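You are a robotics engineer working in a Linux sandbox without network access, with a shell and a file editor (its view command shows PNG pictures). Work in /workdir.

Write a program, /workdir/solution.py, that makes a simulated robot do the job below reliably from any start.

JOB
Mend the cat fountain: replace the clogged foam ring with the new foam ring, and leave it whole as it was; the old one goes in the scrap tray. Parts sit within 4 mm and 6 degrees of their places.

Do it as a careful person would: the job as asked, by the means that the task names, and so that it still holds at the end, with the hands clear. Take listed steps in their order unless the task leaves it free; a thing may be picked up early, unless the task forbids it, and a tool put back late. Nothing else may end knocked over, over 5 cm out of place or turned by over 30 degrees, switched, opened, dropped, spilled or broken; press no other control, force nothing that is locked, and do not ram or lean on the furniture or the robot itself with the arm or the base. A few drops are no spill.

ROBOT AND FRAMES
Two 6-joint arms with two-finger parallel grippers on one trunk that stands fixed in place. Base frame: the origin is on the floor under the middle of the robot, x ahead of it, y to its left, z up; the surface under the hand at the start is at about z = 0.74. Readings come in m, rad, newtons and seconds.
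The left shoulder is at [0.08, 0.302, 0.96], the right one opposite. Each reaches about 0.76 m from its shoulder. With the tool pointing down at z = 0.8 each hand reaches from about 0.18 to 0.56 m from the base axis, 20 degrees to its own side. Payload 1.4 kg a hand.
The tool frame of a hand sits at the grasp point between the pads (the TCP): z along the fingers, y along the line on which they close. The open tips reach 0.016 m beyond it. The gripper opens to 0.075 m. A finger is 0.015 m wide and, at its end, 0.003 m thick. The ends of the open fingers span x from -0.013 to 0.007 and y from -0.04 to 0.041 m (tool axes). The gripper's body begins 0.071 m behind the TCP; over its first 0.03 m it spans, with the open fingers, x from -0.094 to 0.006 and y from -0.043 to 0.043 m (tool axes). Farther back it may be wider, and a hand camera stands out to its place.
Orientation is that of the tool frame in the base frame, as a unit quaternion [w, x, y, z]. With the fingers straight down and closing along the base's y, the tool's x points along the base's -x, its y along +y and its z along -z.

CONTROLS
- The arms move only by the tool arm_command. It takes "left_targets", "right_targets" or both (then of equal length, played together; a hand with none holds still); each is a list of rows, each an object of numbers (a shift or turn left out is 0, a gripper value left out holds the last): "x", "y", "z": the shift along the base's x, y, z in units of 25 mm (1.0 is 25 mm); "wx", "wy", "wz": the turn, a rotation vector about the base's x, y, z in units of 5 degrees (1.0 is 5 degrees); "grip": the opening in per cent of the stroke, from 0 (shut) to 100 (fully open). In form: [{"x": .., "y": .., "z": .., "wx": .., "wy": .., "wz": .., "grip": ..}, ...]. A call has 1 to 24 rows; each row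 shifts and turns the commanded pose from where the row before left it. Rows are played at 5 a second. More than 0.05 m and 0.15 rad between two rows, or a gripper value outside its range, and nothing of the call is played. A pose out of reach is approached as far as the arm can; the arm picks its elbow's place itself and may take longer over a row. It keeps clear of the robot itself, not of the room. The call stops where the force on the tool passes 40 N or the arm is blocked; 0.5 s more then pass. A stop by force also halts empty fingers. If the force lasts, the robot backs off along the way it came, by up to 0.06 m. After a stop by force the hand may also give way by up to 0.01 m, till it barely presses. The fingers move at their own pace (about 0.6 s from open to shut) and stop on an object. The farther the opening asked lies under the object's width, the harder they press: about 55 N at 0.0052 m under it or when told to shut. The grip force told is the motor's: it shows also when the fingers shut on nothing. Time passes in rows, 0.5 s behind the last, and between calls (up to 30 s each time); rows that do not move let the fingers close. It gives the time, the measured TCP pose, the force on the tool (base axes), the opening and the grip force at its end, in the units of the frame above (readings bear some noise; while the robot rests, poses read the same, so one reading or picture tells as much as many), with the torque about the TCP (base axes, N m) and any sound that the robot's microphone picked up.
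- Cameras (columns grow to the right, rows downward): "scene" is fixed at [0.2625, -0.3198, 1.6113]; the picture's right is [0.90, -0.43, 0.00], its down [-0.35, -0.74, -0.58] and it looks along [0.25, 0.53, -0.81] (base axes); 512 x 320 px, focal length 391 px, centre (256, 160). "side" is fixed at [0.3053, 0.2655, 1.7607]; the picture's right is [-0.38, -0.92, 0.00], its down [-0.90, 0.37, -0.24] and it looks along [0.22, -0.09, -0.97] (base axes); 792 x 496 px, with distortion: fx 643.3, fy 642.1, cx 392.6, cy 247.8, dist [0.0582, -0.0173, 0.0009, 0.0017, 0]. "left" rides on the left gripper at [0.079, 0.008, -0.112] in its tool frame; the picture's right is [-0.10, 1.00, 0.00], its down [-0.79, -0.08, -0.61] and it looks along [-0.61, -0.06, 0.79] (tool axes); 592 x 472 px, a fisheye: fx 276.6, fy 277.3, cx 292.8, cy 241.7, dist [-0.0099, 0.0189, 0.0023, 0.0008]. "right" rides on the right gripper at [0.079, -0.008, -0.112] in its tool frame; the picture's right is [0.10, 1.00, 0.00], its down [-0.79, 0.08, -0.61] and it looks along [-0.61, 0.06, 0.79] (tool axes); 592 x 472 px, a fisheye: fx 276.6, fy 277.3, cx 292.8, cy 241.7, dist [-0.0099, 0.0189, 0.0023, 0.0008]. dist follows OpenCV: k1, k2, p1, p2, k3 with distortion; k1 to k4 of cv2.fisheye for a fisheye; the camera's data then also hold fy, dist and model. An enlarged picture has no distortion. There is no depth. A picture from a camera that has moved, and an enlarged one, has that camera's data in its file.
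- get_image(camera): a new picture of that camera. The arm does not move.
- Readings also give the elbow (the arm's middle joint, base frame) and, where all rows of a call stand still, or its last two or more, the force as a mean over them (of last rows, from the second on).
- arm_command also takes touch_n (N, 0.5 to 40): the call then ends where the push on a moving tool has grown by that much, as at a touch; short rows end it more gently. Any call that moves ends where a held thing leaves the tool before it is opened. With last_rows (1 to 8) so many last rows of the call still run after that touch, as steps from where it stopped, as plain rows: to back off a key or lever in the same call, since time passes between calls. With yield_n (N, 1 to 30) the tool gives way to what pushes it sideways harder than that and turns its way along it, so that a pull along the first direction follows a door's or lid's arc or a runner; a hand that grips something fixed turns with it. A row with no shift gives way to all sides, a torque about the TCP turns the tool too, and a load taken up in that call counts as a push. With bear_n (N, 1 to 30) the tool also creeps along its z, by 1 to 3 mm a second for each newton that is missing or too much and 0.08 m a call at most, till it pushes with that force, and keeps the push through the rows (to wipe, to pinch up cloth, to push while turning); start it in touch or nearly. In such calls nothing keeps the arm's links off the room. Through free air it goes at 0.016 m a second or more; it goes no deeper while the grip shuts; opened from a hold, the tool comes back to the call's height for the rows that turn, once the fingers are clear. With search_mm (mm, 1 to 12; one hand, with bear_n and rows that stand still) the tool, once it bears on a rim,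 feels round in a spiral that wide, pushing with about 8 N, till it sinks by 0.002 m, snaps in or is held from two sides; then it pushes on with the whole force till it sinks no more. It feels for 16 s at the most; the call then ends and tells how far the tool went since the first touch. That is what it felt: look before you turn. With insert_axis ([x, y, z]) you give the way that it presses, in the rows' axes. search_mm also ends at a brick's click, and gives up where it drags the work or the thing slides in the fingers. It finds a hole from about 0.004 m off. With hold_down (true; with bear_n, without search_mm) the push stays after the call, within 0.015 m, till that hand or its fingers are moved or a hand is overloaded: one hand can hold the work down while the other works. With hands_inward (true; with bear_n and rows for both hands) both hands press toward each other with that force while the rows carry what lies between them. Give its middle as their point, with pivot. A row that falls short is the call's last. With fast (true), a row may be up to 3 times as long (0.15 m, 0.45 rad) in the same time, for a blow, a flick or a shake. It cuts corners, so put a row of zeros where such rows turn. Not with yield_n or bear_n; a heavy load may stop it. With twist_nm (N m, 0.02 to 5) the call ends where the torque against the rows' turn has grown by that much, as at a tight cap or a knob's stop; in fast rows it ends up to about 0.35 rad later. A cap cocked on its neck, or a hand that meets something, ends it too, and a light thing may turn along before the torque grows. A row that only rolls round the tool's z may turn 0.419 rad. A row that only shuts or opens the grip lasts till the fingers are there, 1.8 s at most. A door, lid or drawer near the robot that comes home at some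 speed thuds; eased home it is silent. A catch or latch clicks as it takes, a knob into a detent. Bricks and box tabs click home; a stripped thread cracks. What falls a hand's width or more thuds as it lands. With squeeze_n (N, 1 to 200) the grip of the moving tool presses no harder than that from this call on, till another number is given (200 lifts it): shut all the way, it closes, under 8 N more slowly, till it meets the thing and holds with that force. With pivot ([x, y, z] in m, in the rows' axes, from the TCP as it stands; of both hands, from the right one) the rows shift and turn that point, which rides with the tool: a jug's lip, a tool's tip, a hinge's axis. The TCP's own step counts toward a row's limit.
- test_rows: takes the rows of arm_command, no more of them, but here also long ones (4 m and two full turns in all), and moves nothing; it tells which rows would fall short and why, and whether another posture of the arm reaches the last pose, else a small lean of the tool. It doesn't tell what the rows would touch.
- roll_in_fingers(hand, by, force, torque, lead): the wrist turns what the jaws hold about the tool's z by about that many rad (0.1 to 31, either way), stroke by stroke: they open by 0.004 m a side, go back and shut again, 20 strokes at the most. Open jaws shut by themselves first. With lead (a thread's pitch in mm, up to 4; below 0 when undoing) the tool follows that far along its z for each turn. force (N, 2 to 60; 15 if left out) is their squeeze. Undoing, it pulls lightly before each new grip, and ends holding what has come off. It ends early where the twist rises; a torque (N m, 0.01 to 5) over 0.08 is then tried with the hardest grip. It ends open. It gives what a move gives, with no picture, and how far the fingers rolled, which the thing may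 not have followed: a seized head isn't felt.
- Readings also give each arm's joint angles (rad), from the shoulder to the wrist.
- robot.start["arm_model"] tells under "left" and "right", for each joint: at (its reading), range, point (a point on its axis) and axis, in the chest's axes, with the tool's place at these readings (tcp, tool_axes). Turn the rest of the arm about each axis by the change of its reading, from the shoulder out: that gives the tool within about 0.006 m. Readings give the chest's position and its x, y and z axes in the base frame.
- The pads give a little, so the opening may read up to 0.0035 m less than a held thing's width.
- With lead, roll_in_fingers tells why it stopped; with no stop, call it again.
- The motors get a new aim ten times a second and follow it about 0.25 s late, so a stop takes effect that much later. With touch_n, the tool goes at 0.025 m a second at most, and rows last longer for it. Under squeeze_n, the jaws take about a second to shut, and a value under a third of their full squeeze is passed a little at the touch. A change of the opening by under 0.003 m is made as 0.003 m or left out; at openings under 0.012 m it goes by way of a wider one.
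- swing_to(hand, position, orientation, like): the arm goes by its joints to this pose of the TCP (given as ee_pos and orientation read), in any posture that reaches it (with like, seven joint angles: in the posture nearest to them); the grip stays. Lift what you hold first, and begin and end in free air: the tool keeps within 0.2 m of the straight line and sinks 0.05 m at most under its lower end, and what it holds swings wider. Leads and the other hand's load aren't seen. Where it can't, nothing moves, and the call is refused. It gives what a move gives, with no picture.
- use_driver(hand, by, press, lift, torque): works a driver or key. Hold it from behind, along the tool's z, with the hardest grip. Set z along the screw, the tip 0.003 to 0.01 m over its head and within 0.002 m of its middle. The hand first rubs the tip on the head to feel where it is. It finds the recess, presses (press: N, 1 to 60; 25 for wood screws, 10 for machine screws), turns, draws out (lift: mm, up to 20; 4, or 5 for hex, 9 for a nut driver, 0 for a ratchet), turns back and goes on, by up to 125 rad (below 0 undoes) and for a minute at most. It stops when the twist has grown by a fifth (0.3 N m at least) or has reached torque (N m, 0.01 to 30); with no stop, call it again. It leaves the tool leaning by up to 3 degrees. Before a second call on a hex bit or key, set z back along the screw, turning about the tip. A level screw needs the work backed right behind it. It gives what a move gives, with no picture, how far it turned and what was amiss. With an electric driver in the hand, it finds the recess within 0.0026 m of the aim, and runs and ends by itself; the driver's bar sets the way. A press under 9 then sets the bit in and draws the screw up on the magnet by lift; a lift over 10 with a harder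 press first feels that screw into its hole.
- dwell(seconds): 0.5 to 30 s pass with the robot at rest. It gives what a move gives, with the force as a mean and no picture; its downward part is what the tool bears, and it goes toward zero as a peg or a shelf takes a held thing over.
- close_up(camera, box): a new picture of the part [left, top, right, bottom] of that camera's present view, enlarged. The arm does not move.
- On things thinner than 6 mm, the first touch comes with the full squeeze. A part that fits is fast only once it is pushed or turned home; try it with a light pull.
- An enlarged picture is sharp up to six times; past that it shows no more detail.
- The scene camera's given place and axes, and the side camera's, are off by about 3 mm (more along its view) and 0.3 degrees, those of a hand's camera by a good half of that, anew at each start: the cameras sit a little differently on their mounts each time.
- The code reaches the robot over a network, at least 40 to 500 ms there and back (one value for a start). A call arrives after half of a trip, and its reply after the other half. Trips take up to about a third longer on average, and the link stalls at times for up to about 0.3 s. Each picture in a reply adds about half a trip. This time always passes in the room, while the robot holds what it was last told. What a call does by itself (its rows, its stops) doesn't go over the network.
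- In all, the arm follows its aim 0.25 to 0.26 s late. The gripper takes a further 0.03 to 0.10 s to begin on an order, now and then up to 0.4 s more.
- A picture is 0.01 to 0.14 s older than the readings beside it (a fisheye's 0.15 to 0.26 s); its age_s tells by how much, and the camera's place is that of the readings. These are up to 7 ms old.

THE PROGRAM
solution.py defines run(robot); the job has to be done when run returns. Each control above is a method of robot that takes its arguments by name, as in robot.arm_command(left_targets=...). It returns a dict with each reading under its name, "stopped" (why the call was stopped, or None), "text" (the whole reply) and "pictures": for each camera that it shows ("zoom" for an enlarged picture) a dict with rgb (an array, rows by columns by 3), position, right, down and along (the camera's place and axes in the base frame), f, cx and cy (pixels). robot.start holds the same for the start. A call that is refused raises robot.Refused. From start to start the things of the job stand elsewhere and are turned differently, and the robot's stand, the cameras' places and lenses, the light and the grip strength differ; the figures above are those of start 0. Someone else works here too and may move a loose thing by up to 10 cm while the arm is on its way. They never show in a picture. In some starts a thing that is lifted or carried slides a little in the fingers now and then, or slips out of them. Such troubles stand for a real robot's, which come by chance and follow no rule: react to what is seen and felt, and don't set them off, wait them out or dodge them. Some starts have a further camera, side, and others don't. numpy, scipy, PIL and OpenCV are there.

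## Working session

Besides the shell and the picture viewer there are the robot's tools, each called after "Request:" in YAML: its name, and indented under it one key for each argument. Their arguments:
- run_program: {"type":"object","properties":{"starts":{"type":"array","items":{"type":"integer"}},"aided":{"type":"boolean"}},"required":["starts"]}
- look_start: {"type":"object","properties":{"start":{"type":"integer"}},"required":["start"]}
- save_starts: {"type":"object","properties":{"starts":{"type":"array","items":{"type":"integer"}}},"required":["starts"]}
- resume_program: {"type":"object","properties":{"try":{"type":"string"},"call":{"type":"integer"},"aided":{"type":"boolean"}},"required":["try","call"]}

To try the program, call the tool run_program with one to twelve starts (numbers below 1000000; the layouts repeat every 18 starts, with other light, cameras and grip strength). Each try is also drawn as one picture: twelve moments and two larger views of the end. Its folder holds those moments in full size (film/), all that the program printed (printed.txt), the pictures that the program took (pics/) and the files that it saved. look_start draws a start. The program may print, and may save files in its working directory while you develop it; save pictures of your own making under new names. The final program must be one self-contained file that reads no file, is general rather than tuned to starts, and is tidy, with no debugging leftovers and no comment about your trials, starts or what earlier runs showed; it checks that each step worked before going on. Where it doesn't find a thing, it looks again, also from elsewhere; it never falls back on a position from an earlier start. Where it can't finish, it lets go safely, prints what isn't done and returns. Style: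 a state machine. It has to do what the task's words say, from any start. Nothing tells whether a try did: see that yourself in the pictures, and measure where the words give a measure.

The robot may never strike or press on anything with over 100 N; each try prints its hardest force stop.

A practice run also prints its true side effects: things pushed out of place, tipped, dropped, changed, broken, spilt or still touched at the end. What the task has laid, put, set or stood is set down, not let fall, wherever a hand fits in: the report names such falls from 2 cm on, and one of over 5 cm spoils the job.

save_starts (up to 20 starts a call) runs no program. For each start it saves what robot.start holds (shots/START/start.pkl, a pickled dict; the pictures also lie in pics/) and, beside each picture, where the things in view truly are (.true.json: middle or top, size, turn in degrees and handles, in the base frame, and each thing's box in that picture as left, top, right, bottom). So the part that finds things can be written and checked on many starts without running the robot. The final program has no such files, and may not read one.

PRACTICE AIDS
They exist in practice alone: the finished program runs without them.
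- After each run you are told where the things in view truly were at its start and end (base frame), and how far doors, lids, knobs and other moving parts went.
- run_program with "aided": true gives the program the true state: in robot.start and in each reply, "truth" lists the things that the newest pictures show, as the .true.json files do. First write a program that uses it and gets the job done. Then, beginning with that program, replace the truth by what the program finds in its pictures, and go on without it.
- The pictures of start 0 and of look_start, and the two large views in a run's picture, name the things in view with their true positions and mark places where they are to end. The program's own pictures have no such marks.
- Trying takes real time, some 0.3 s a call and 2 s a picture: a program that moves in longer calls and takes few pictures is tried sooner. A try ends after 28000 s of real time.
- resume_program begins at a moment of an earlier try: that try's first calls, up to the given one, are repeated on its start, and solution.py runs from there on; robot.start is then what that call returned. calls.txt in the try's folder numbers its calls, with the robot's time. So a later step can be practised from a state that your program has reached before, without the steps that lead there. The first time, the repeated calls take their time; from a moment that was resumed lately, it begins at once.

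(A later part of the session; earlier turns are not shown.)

```bash
cd /workdir; cat dev/build.sh; wc -l src/*; cat src/d_arm.py
```

```text
#!/bin/bash
cd /workdir
python3 - "$@" <<'P'
import sys,glob
s='\n\n\n'.join(open(f).read().strip('\n') for f in sorted(glob.glob('src/[a-z]_*.py')))+'\n'
open('dev/clean.py','w').write(s)
for extra in sys.argv[1:]: s+='\n'+open(f'dev/{extra}.py').read()
compile(s,'solution.py','exec'); open('solution.py','w').write(s); print(len(s.splitlines()),'lines')
P
  123 src/a_geom.py
  163 src/b_parts.py
  303 src/c_view.py
  331 src/d_arm.py
  142 src/e_bench.py
  281 src/f_scene.py
  314 src/g_plan.py
  392 src/h_job.py
 2049 total
# ---------------------------------------------------------------- the arms

JOINTS = [0, 1, 3, 4, 5, 6]
STIFFNESS = np.array([80.0, 80, 80, 10, 10, 10])  # N m per rad
STICTION = 0.013  # how far a command runs ahead before the tool changes from rising to sinking
LEAST_ELBOW = 0.5  # a straighter arm moves in jerks


class Trouble(Exception):
    """A step did not go as it should."""


class Stuck(Trouble):
    """The hand does not come up."""


class Missing(Trouble):
    """A thing is not where it was."""

    def __init__(self, thing):
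        super().__init__(f'the {thing.name} is not found')
        self.thing = thing


class Link:
    """The robot, its latest readings and the sounds it has heard."""

    def __init__(self, robot):
        self.robot = robot
        self.readings = dict(robot.start)
        self.sounds = ''

    def call(self, name, **arguments):
        try:
            reply = getattr(self.robot, name)(**arguments)
        except self.robot.Refused as refusal:
            raise Trouble(f'{name} was refused: {refusal}') from refusal
        self.readings.update(reply)
        self.sounds += ''.join(line for line in reply['text'].splitlines() if line.startswith('heard'))
        return reply


class Arm:
    """One arm. Poses are true ones: the readings, corrected by the calibrated joint errors."""

    def __init__(self, link, side):
        self.link, self.side = link, side
        start = link.robot.start
        model = start['arm_model'][side]
        chest = frame(np.array(start['chest axes'], float).T, start['chest position'])
        self.axes = unit(np.array(model['axis'])[JOINTS]) @ chest[:3, :3].T
        self.points = carry(chest, np.array(model['point'])[JOINTS])
        self.rest = np.array(model['at'])[JOINTS]
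        self.limits = np.array(model['range'])[JOINTS].T
        self.tool_at_rest = chest @ frame(Rotation.from_matrix(np.array(model['tool_axes']).T).as_matrix(), model['tcp'])
        self.shoulder = self.points[0]
        self.span = lengths(np.diff(self.points[1:5], axis=0)).sum()
        self.wrist = carry(inverse(self.tool_at_rest), self.points[4])
        self.errors = np.zeros(9)  # six joint offsets, and the sag of the three joints that bear weight
        self.lens = {k: v for k, v in start['pictures'][side].items() if k != 'rgb'}
        first = View(start['pictures'][side])
        self.mount = inverse(self.read_pose) @ first.pose
        score, offset = finger_offset(first, self.read_pose)
        self.mount_error = offset if score > 0.5 else np.zeros(3)

    def reading(self, name):
        return self.link.readings[f'{self.side}_{name}']

    @property
    def joints(self):
        return np.array(self.reading('joint angles'))[JOINTS]

    @property
    def opening(self):
        return self.reading('opening')

    @property
    def grip_force(self):
        return self.reading('gripper_force')

    @property
    def push(self):
        """How hard the tool pushes down, friction included."""
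        return self.reading('ft_force')[2]

    @property
    def read_pose(self):
        w, x, y, z = self.reading('orientation')
        return frame(Rotation.from_quat([x, y, z, w]).as_matrix(), self.reading('ee_pos'))

    @property
    def pose(self):
        return self.correction(self.joints) @ self.read_pose

    def chain(self, joints):
        """The tool's pose and each joint's axis and place."""
        pose, axes, points = np.eye(4), [], []
        for axis, point, angle in zip(self.axes, self.points, joints - self.rest):
            axes.append(pose[:3, :3] @ axis)
            points.append(carry(pose, point))
            pose = pose @ about(point, turn(axis * angle))
        return pose @ self.tool_at_rest, np.array(axes), np.array(points)

    def correction(self, joints, errors=None):
        """The motion from the tool's read pose to its true one."""
        errors = self.errors if errors is None else errors
        tool, axes, points = self.chain(joints)
        hand = carry(tool, [-0.044, 0, -0.13])
        masses = np.array([(points[1] + points[2]) / 2, (points[2] + points[3]) / 2, hand])
        angles = errors[:6].copy()
        for k in range(3):
            load = np.cross(masses[k:] - points[k + 1], -UP).sum(0) @ axes[k + 1]
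            angles[k + 1] += errors[6 + k] * load
        return self.chain(joints + angles)[0] @ inverse(tool)

    def solve(self, pose, seed=None):
        """Joint angles for a read pose, and whether they reach it."""
        joints = self.joints if seed is None else seed
        for _ in range(40):
            tool, axes, points = self.chain(joints)
            miss = np.r_[pose[:3, 3] - tool[:3, 3], 0.3 * rotvec(pose[:3, :3] @ tool[:3, :3].T)]
            if norm(miss) < 1e-4:
                return joints, True
            slope = np.c_[np.cross(axes, tool[:3, 3] - points), 0.3 * axes].T
            step = np.linalg.solve(slope.T @ slope + 1e-5 * np.eye(6), slope.T @ miss)
            joints = np.clip(joints + step / max(1, 2.5 * abs(step).max()), *self.limits)
        return joints, False

    def to_read(self, pose):
        """What the readings show when the tool truly is at this pose, or as near it as a bent elbow allows."""
        for short in np.arange(0, 0.1, 0.003):
            joints, near = self.joints, shifted(pose, -short * ahead(self.heading_to(pose[:3, 3])))
            for _ in range(2):
                joints, _ = self.solve(inverse(self.correction(joints)) @ near, joints)
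            if joints[2] > LEAST_ELBOW:
                break
        return inverse(self.correction(joints)) @ near

    def heading_to(self, point):
        return bearing(point[:2] - self.shoulder[:2])

    def spans(self, pose):
        """Whether the arm is long enough for a pose, roughly."""
        return norm(carry(pose, self.wrist) - self.points[1]) < self.span + 0.05

    def reaches(self, pose, spare):
        """Whether the arm gets to a pose, and spare (m) beyond it, well within its joints' ranges."""
        if not self.spans(pose):
            return False
        heading = self.heading_to(pose[:3, 3])
        joints = np.array([-heading, 0.5, 1.5, 0.7, np.pi / 2, 0])
        for trial in (pose, shifted(pose, spare * ahead(heading))):
            joints, reached = self.solve(inverse(self.correction(joints)) @ trial, joints)
            if not (reached and joints[2] > LEAST_ELBOW and abs(joints - self.limits).min() > 0.1):
                return False
        return True

    def play(self, rows):
        """Play rows of (shift, rotation vector). A row that falls short ends a call, so the rest follows in the next."""
        rows = [dict(zip(('x', 'y', 'z', 'wx', 'wy', 'wz'), map(float, np.r_[shift / 0.025, np.degrees(spin) / 5])))
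                for shift, spin in rows]
        while rows:
            opening = self.opening
            reply = self.link.call('arm_command', **{f'{self.side}_targets': rows[:24]})
            if reply['stopped']:
                raise Trouble(reply['stopped'])
            if opening - self.opening > 0.006:
                raise Trouble('the fingers have lost their hold')
            short = re.search(r'as far as the arm can: row (\d+)', reply['text'])
            rows = rows[int(short[1]) if short else 24:]

    def move(self, *waypoints, step=0.03):
        """Go through the waypoints in straight lines."""
        poses = [self.read_pose, *map(self.to_read, waypoints)]
        self.play([row for a, b in zip(poses, poses[1:]) for row in rows_between(a, b, step)])

    def settle(self, pose, tolerance, tries=8):
        """Go to a pose and work off what the soft joints leave; height and tilt count for less."""
        for _ in range(tries):
            shift, spin = difference(self.pose, pose)
            if max(norm(shift[:2]), abs(shift[2]) / 2, norm(spin) * 0.07) < tolerance:
                return True
            self.move(pose)
        return False

    def lower(self, pose, step, firmness=1.0, play=0.0):
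        """Sink along the plumb line through a pose, down to it or lightly onto what is in the way.

        The tool counts as held up once it pushes, or once its command has run well ahead of it.
        It may stray from the line by play (m). Gives the height that is left.
        """
        left, lead, slack = self.pose[2, 3] - pose[2, 3], np.zeros((2, 3)), STICTION
        while left > 0.0007:
            aim = shifted(pose, (left - np.clip(left - 0.012, 0.003, step)) * UP)
            shift, spin = difference(self.pose, aim)
            if max(norm(shift[:2]), norm(spin) * 0.07) < play:
                aim = shifted(self.pose, shift[2] * UP)
            self.move(aim)
            left, behind = self.pose[2, 3] - pose[2, 3], np.array(difference(self.pose, aim))
            lead, slack = (lead + behind, slack) if behind[0, 2] < 0.4 * shift[2] else (0 * lead, 0)
            if -lead[0, 2] > 0.01 * firmness + slack or lead.any() and self.push > 4.5 * firmness:
                self.play([-lead / 2] * 2)
                break
        return left

    def lift(self, height, step=0.01):
        """Rise along the plumb line, in short steps until the joints give, unless something holds the tool down."""
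        start, risen, lead = self.pose, 0, np.zeros((2, 3))
        while risen < height - 0.003:
            if lead[0, 2] > STICTION + 0.03 or -self.push > 12:
                self.play([-lead / 3] * 3)
                raise Stuck('something holds the hand down')
            aim = shifted(start, min(risen + (step if risen > 0.002 else 0.007), height + 0.002) * UP)
            self.move(aim)
            risen, lead = self.pose[2, 3] - start[2, 3], lead + difference(self.pose, aim)

    def bent(self, joints, force):
        """The pose to command so that the fingertips press with this force."""
        tool, axes, points = self.chain(joints)
        return self.chain(joints + np.cross(axes, carry(tool, FINGERTIP) - points) @ force / STIFFNESS)[0]

    def grip(self, opening, **options):
        row = {'grip': float(np.clip(100 * opening / FULL_OPENING, 0, 100))}
        self.link.call('arm_command', **{f'{self.side}_targets': [row]}, **options)

    def feels_something(self):
        """Whether anything is between the fingers; a light grip is tightened a little to find out."""
        if self.opening > 0.012 and self.grip_force < 2:
            self.grip(self.opening - 0.006)
        return self.opening > 0.005 and self.grip_force > 0.7

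    def shoot(self, tool='get_image', key=None, **arguments):
        """A picture from the hand; it is taken anew if the arm has moved on since its readings."""
        for _ in range(3):
            view = View(self.link.call(tool, camera=self.side, **arguments)['pictures'][key or self.side])
            if norm(view.eye - (self.read_pose @ self.mount)[:3, 3]) < 0.0025:
                break
            self.link.call('dwell', seconds=0.5)
        return Shot(self, view, self.joints, self.read_pose, self.opening)

    def close_up(self, points, margin):
        """An enlarged picture of these points and margin (m) around them."""
        camera = self.pose @ self.mount
        pixels = project(self.lens, camera, points)
        pad = margin * self.lens['f'] / norm(points.mean(0) - camera[:3, 3])
        middle, half = (pixels.min(0) + pixels.max(0)) / 2, np.clip(np.ptp(pixels, axis=0).max() / 2 + pad, 55, 170)
        size = 2 * np.array([self.lens['cx'], self.lens['cy']]) - 16
        low = np.clip(middle - half, 0, size - 2 * half)
        return self.shoot('close_up', 'zoom', box=[int(v) for v in (*low, *(low + 2 * half))])


def rows_between(first, last, step):
    shift, spin = difference(first, last)
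    count = int(np.ceil(max(norm(shift) / step, norm(spin) / 0.1, 1)))
    return [(shift / count, spin / count)] * count


@dataclass
class Shot:
    """A hand camera's picture, with the readings it was taken at."""
    arm: Arm
    as_read: View
    joints: np.ndarray
    read_pose: np.ndarray
    opening: float

    @property
    def view(self):
        """The picture, placed by the arm's present calibration."""
        correction = self.arm.correction(self.joints)
        tool, view = correction @ self.read_pose, copy(self.as_read)
        view.pose = shifted(correction @ view.pose, tool[:3, :3] @ self.arm.mount_error)
        view.screens = [gripper_screen(tool, self.opening)]
        return view


class Calibration:
    """A Kalman filter over both arms' joint errors, the bench's height and the places of the things."""

    def __init__(self, arms, names, bench):
        self.arms = arms
        self.slots = {name: slice(19 + 2 * i, 21 + 2 * i) for i, name in enumerate(names)}
        arm_spread = np.r_[np.radians([0.7, 1.0, 1.0, 3.0, 2.0, 4.0]), 0.015, 0.02, 0.05]
        self.state = np.r_[np.zeros(18), bench, np.zeros(2 * len(names))]
        self.covariance = np.diag(np.r_[arm_spread, arm_spread, 0.003, np.ones(2 * len(names))] ** 2)

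    @property
    def bench(self):
        return float(self.state[18])

    def place(self, name):
        return np.r_[self.state[self.slots[name]], self.bench]

    def set_place(self, name, place, spread):
        slot = self.slots[name]
        self.state[slot] = place[:2]
        self.covariance[slot, :] = self.covariance[:, slot] = 0
        self.covariance[slot, slot] = spread ** 2 * np.eye(2)

    def update(self, shot, name, fit):
        """Learn from a fit of a thing that stands on the bench; gives whether it was credible, and its pose."""
        arm, joints = shot.arm, shot.joints
        own = slice(9 * self.arms.index(arm), 9 * self.arms.index(arm) + 9)
        self.covariance[self.slots[name], self.slots[name]] += 0.0005 ** 2 * np.eye(2)
        as_read = inverse(arm.correction(joints)) @ fit.pose

        def mismatch(state):
            pose = arm.correction(joints, state[own]) @ as_read
            return np.r_[pose[:3, 3] - np.r_[state[self.slots[name]], state[18]], -pose[1, 2], pose[0, 2]]

        noise = 4 * np.linalg.inv(fit.information + np.diag([1e3] * 3 + [30] * 2))
        noise += np.diag([0.001, 0.001, 0.001, 0.005, 0.005]) ** 2
        used = np.r_[own, 18, self.slots[name]]
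        state = self.state
        for _ in range(2):
            miss = mismatch(state)
            slope = np.zeros((5, len(state)))
            for i in used:
                slope[:, i] = (mismatch(state + 1e-6 * (np.arange(len(state)) == i)) - miss) / 1e-6
            spread = slope @ self.covariance @ slope.T + noise
            gain = self.covariance @ slope.T @ np.linalg.inv(spread)
            surprise = miss + slope @ (self.state - state)
            state = self.state - gain @ surprise
        credible = surprise @ np.linalg.solve(spread, surprise) < 6 ** 2
        if credible:
            self.state, self.covariance = state, self.covariance - gain @ spread @ gain.T
            for i, each in enumerate(self.arms):
                each.errors = state[9 * i:9 * i + 9]
        return credible, arm.correction(joints) @ as_read
```

```bash
cd /workdir; cat src/h_job.py
```

```text
# ---------------------------------------------------------------- the job

MISHAPS, STEPS = 15, 150  # after so many troubles, or states, the job is given up
LOOKOUT_HEIGHT = 0.26
LOOKOUTS = (('left', 0.27, (60, 25, -10, -45)), ('right', 0.27, (-45, -10, 25, 55)), ('left', 0.38, (-30, 5, 40, 75)))


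class State(Enum):
    SURVEY = 'survey'
    LOOSEN = 'loosen'
    TAKE = 'take'
    PARK = 'park'
    SCRAP = 'scrap'
    FIT = 'fit'
    PRESS = 'press'
    CHECK = 'check'
    RECOVER = 'recover'
    SEARCH = 'search'
    GIVE_UP = 'give_up'
    DONE = 'done'


class Job:
    """The state machine. Each state's method checks its own result and gives the next state."""

    def __init__(self, robot):
        self.link = Link(robot)
        self.left, self.right = Arm(self.link, 'left'), Arm(self.link, 'right')
        self.scene = Scene([self.left, self.right])
        self.planner = Planner(self.scene, self.left, self.right)
        self.busy = self.right  # the arm that is out over the bench
        self.home_yaw, self.troubles, self.route = {}, [], None

    @property
    def latched(self):
        """Whether the daisy's push fit holds: it pops as it lets go, and snaps as it goes home."""
        return self.link.sounds.rfind('snap') >= self.link.sounds.rfind('pop')

    def run(self):
        state, steps = State.SURVEY, 0
        while state is not State.DONE:
            steps += 1
            if len(self.troubles) >= MISHAPS or steps > STEPS:
                state = State.GIVE_UP
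            try:
                state = getattr(self, state.value)()
            except Exception as trouble:  # an unforeseen one, too, must not leave a part in the fingers
                self.troubles.append(trouble)
                state = State.RECOVER

    def next_part(self):
        """The part to move next, if any."""
        scene, stack = self.scene, self.scene.stack
        if scene.lying:
            return next(iter(scene.lying))
        if tuple(stack) != MENDED[:len(stack)]:
            return stack[-1]
        if len(stack) < len(MENDED):
            return MENDED[len(stack)]
        return None if scene.scrapped else OLD_RING

    def next_state(self):
        scene, part = self.scene, self.next_part()
        if scene.missing:
            return State.SEARCH if scene.map else State.SURVEY
        if scene.hold:
            return {FOUNTAIN: State.FIT, TRAY: State.SCRAP, None: State.PARK}[self.route.base]
        if tuple(scene.stack) == MENDED and not self.latched:
            return State.PRESS
        if part is None:
            return State.CHECK
        return State.LOOSEN if part is DAISY and self.latched else State.TAKE

    # ---- motions that several states share

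    def travel(self, arm, goal):
        if self.busy not in (None, arm):
            self.withdraw()
        self.busy = arm
        arm.move(*self.planner.path(arm.pose, goal))

    def withdraw(self):
        arm = self.busy
        if arm:
            rest = frame(attitude(0, 0.5), [0.22, np.sign(arm.shoulder[1]) * 0.36, self.scene.bench + LOOKOUT_HEIGHT])
            arm.move(*self.planner.path(arm.pose, rest))
            self.busy = None

    def hover(self, arm, thing, axes, above=HOVER):
        """Bring the hand over a thing on the bench and look at it."""
        top = self.scene.place(thing) + self.scene.shape(thing).height * UP
        self.travel(arm, frame(axes, top + above * UP))
        return self.scene.observe(arm, thing)

    def hover_over_fountain(self, above):
        heading = self.left.heading_to(self.scene.place(FOUNTAIN))
        return self.hover(self.left, FOUNTAIN, attitude(heading, np.radians(25)), above)

    def rise_over(self, arm, height):
        """Lift the TCP to the hovering height over a thing that is so high."""
        arm.lift(self.scene.bench + height + HOVER - arm.pose[2, 3], 0.02)

    def release(self, opening=FULL_OPENING):
        self.scene.hold.arm.grip(opening)
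        self.scene.end_hold(0.01)

    def set_down(self, goal):
        """Stand the held part in a pose, from just above it."""
        hold = self.scene.hold
        hold.arm.settle(hold.tool_for(shifted(goal, 0.04 * UP)), 0.003, 4)
        beyond = 0.001 if hold.part.soft else 0.005  # a ring would only slide up in the light grip
        left = hold.arm.lower(hold.tool_for(shifted(goal, -beyond * UP)), 0.007, play=0.004)
        if left > (0.03 if hold.rough else 0.012):
            raise Trouble(f'something is in the way of the {hold.part.name}')

    def look_round(self, rows):
        """Take wide pictures from one row of lookouts after another; gives all shots and fixed views so far."""
        scene = self.scene
        shots, fixed = [self.left.shoot(), self.right.shoot()], []
        for side, reach, headings in rows:
            arm = scene.hold.arm if scene.hold else getattr(self, side)
            for number, heading in enumerate(np.radians(headings)):
                place = np.r_[arm.shoulder[:2], scene.bench + LOOKOUT_HEIGHT] + reach * ahead(heading)
                self.travel(arm, frame(attitude(heading, reach - 0.17), place))
                shots.append(arm.shoot())
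                if number in (0, len(headings) - 1):
                    fixed += [View(self.link.call('get_image', camera=name)['pictures'][name])
                              for name in ('scene', 'side') if name in self.link.robot.start['pictures']]
            yield shots, fixed

    def track_down(self, part, shots, fixed):
        """Look closely at the places where a lost part may lie. Gives whether it was found."""
        scene, best = self.scene, Fit(None)
        for place, reach, depth in scene.likely_places(part, [shot.view for shot in shots] + fixed):
            views, fits = [], []
            for arm, pose in self.planner.viewpoints(place, 0.9 * (-1) ** len(self.troubles)):
                self.travel(arm, pose)
                views.append(scene.view_for(arm, part, place, reach))
                fits += scene.hunt(views[-1], part, place, reach, depth)[:4]
                if not fits and depth < 0.02:
                    break
            best = max([best] + [confirmed(views, part.shape, fit.pose) for fit in fits], key=lambda fit: fit.score)
            if best.score > SURE_FIT:
                break
        if best.score > FAINT_FIT:
            scene.found_at(part, best.pose)
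        return part not in scene.missing

    # ---- the states

    def survey(self):
        scene = self.scene
        for shots, fixed in islice(self.look_round(LOOKOUTS), 1, None):
            if all([scene.find(thing, shots, fixed) for thing in list(scene.missing)]):
                scene.map = BenchMap([shot.view for shot in shots] + fixed, scene.bench, scene.cylinders())
                return self.next_state()
        raise Missing(scene.missing[0])

    def loosen(self):
        """Pop the daisy's push fit by spreading the fingers under it, as a pull would lift the whole fountain."""
        scene, arm = self.scene, self.left
        for above in (0.09, 0.05):
            self.hover_over_fountain(above)
        if not self.home_yaw:
            scene.seated(arm, DAISY)
            self.home_yaw = dict.fromkeys((FILTER, TOP, DAISY), scene.yaw[DAISY])
            scene.yaw.update(self.home_yaw)
        heading, axes = self.planner.prying_axes()
        forward = ahead(heading)
        arm.move(frame(axes, scene.place(FOUNTAIN) - 0.08 * forward + 0.15 * UP))
        arm.grip(0, squeeze_n=200)
        arm.settle(frame(axes, scene.place(FOUNTAIN) - 0.075 * forward + 0.105 * UP), 0.002)
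        tips = scene.observe(arm, FOUNTAIN) - 0.0245 * forward + DAISY.seat * UP
        try:
            arm.settle(frame(axes, tips - axes @ FINGERTIP), 0.001)
            for opening in (0.02, 0.026, 0.029, 0.032, 0.035, 0.038, 0.041):
                arm.grip(opening)
                if not self.latched:
                    break
        finally:
            arm.grip(0)
            back = shifted(arm.pose, -0.06 * axes[:, 2])
            arm.move(back, shifted(back, 0.04 * UP))
        if self.latched:
            raise Trouble('the daisy did not come loose')
        return self.next_state()

    def take(self):
        scene = self.scene
        part, self.route = self.planner.next_move(self.next_part())
        seated, lying = part in scene.stack, part in scene.lying
        arm, grasp = self.route.arm, self.route.grasp
        arm.grip(FULL_OPENING)
        tool = scene.pose(part) @ grasp
        top = max(part.shape.heights(scene.pose(part))[1],
                  *(scene.bench + scene.shape(thing).height for thing in scene.near(tool[:3, 3], 0)), 0)
        self.travel(arm, shifted(tool, (top + HOVER - tool[2, 3]) * UP))
        if seated and part is DAISY:
            scene.seated(arm, DAISY)
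        arm.settle(shifted(scene.sight(arm, part) @ grasp, (0.035 if lying else 0.025) * UP), 0.002)
        pose = scene.sight(arm, part)
        tool = pose @ grasp
        sunk = max(part.shape.heights(pose)[0] - carry(tool, FINGERTIP)[2], 0)  # the fingertips land so much early
        left = arm.lower(tool, 0.01)
        if left > sunk + (0.009 if lying else 0.003 + part.plunge):
            raise Trouble(f'the fingers did not get down to the {part.name}')
        arm.settle(shifted(tool, max(left, 0) * UP), 0.0015, 3)
        if part.soft and not (seated or self.route.rough):
            arm.grip(part.width, squeeze_n=200)
        else:
            arm.grip(0, squeeze_n=part.squeeze)
        if arm.opening < 0.005 if self.route.rough else abs(arm.opening - part.width) > 0.005:
            raise Trouble(f'the fingers did not close on the {part.name}')
        scene.hold = Hold(arm, part, inverse(arm.pose) @ pose, self.route.rough)
        scene.remove(part)
        free = scene.bench + (TUBE_TOP + 0.018 if FOUNTAIN in scene.near(pose[:3, 3], part.shape.radius) else 0)
        arm.lift(max(free - part.shape.heights(pose)[0], 0.025))
        scene.look_in_hand()
        return self.next_state()

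    def park(self):
        scene, hold, goal = self.scene, self.scene.hold, self.route.goal
        arm, part = hold.arm, hold.part
        self.travel(arm, hold.tool_for(shifted(goal, 0.04 * UP)))
        scene.look_in_hand()
        try:
            self.set_down(goal)
        except Trouble:
            self.planner.bad_spots.append((goal[:3, 3], 0, 0))
            raise
        self.release()
        self.rise_over(arm, part.shape.heights(goal)[1] - scene.bench)
        if tilt_of(goal) < 0.1 and not hold.rough:
            scene.observe(arm, part)
            scene.put(part, scene.standing)
        return self.next_state()

    def scrap(self):
        scene, arm, grasp = self.scene, self.route.arm, self.route.grasp
        self.travel(arm, shifted(self.route.goal @ grasp, 0.05 * UP))
        offset = scene.observe(arm, TRAY) - scene.place(TRAY)
        route = self.route = self.planner.route(OLD_RING, False, [(arm, grasp)])
        if route.base is not TRAY:
            return self.next_state()
        scene.look_in_hand()
        goal = RING_SHAPE.resting((route.goal @ grasp @ scene.hold.grip)[:3, :3], route.goal[:3, 3] + offset)
        self.set_down(goal)
        self.release(0.067)
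        self.rise_over(arm, RING_SHAPE.height + TRAY_FLOOR)
        if not scene.in_tray(arm, goal):
            raise Missing(OLD_RING)
        scene.remove(OLD_RING)
        scene.scrapped = True
        return self.next_state()

    def fit(self):
        scene, hold = self.scene, self.scene.hold
        arm, part = hold.arm, hold.part
        yaw = self.planner.fitting_yaw(hold, self.home_yaw.get(part))

        def tool_at(height):
            return hold.tool_for(upright(place + height * UP, yaw))

        place = scene.place(FOUNTAIN)
        self.travel(arm, tool_at(TUBE_TOP + 0.02))
        for offset in [np.zeros(3)] * 2 + list(circle(0.0018, 0, 6)):
            for _ in range(4):
                scene.look_in_hand()
                place = scene.observe(arm, FOUNTAIN) + offset
                shift, spin = difference(arm.pose, tool_at(part.entry + 0.005))
                if norm(shift[:2]) < part.play / 2 and abs(shift[2]) < 0.004 and norm(spin) < 0.015:
                    break
                arm.settle(tool_at(part.entry + 0.005), part.play / 2, 5)
            if arm.lower(tool_at(part.entry - 0.008), 0.004, firmness=1.6) < 0.003:
                break
            arm.lift(0.006)
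        else:
            raise Trouble(f'the {part.name} does not go on')
        place = np.r_[hold.pose[:2, 3], place[2]]
        if arm.lower(tool_at(part.seat - 0.002), 0.008) > 0.008:
            raise Trouble(f'the {part.name} sticks on its way down')
        self.release()
        self.rise_over(arm, max(TUBE_TOP, part.seat + part.shape.height))
        scene.put(part, scene.stack)
        if not scene.seated(arm, part):
            raise Missing(part)
        return self.next_state()

    def press(self):
        """Push the daisy home with a fingertip on each side of its spout."""
        scene, arm = self.scene, self.left
        axes = attitude(arm.heading_to(scene.place(FOUNTAIN)), self.planner.pressing_lean())
        arm.grip(0.026)
        place = self.hover(arm, FOUNTAIN, axes)
        arm.settle(frame(axes, place + 0.128 * UP - axes @ FINGERTIP), 0.0015)
        place = scene.observe(arm, FOUNTAIN)
        arm.lower(frame(axes, place + 0.1115 * UP - axes @ FINGERTIP), 0.006)
        joints = arm.joints
        with suppress(Trouble):  # a stop ends the push by itself
            for force in range(0, 40, 2):
                poses = [arm.bent(joints, -newtons * UP) for newtons in (force, force + 1, force + 2)]
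                arm.play([difference(a, b) for a, b in zip(poses, poses[1:])])
                if self.latched:
                    break
            arm.play(rows_between(poses[-1], arm.chain(joints)[0], 0.012))
        self.rise_over(arm, scene.shape(FOUNTAIN).height + 0.015)
        if not self.latched:
            raise Trouble('the daisy did not snap home')
        return self.next_state()

    def check(self):
        self.left.grip(FULL_OPENING)
        self.hover_over_fountain(0.06)
        for part in (TOP, DAISY):
            if not self.scene.seated(self.left, part):
                raise Trouble(f'the {part.name} does not sit right')
        self.withdraw()
        print('The fountain is mended and the clogged ring is in the scrap tray.')
        return State.DONE

    def recover(self):
        """Get the hand up and free, and find out whether it still holds its part."""
        scene, hold, arm, trouble = self.scene, self.scene.hold, self.busy, self.troubles[-1]
        for part in list(scene.lying):
            scene.put(part, scene.missing)
        if isinstance(trouble, Missing):
            if hold and trouble.thing is hold.part:
                hold.rough = True
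            else:
                scene.put(trouble.thing, scene.missing)
        if hold and (hold.rough or arm.opening < 0.005) and not arm.feels_something():
            scene.end_hold(0.1)
        if arm:
            if isinstance(trouble, Stuck) or not scene.hold and arm.opening > 0.004 and arm.grip_force > 2:
                self.let_go()
            self.rise_over(arm, TUBE_TOP + 0.01)
            if scene.hold:
                scene.look_in_hand()
            else:
                arm.grip(FULL_OPENING)
        return State.SEARCH if scene.map else State.SURVEY

    def search(self):
        """Find what is missing, first from above its last place, and plan anew for a part that is held."""
        scene = self.scene
        for thing in sorted(scene.missing, key=lambda thing: isinstance(thing, Part)):
            arm = scene.hold.arm if scene.hold else self.busy or self.left
            way = (scene.place(thing) - arm.shoulder)[:2]
            nearby = arm.side, np.clip(norm(way) - 0.08, 0.22, 0.36), np.degrees(bearing(way)) + np.array([-15, 15])
            look = self.track_down if isinstance(thing, Part) else scene.find
            if not any(look(thing, shots, fixed) for shots, fixed in self.look_round((nearby, *LOOKOUTS))):
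                self.troubles.append(Missing(thing))
                return State.GIVE_UP
        hold = scene.hold
        if hold:
            park = hold.rough or not scene.wanted(hold.part)
            self.route = self.planner.route(hold.part, park, [(hold.arm, inverse(hold.grip))])
        return self.next_state()

    def give_up(self):
        """Set down what is held, clear the hand and tell what is left."""
        scene = self.scene
        for step in (self.put_aside, self.put_aside, self.let_go, self.withdraw):
            with suppress(Exception):
                step()
        left = [f'fit the {part.name}' for part in MENDED if part not in scene.stack or OLD_RING in scene.stack]
        left += ['press the daisy home'] * (not self.latched) + ['scrap the clogged ring'] * (not scene.scrapped)
        left += [f'set down the {scene.hold.part.name}'] if scene.hold else []
        reason = self.troubles[-1] if self.troubles else 'it took too many steps'
        print(f'Given up, because {reason}. Not done: {", ".join(left) or "the last check"}.')
        return State.DONE

    def put_aside(self):
        hold = self.scene.hold
        self.route = hold and self.planner.parking(hold.arm, hold.part, inverse(hold.grip), anywhere=True)
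        if self.route:
            self.park()

    def let_go(self):
        """Lower a held part onto whatever is under it, open the fingers and lift the hand."""
        scene, arm = self.scene, self.busy
        if scene.hold:
            height = scene.hold.part.shape.heights(scene.hold.pose)[0] - scene.bench
            arm.lower(shifted(arm.pose, -height * UP), 0.008, play=0.01)
            self.release()
        if arm:
            arm.grip(FULL_OPENING)
            self.rise_over(arm, TUBE_TOP + 0.01)


def run(robot):
    Job(robot).run()
```

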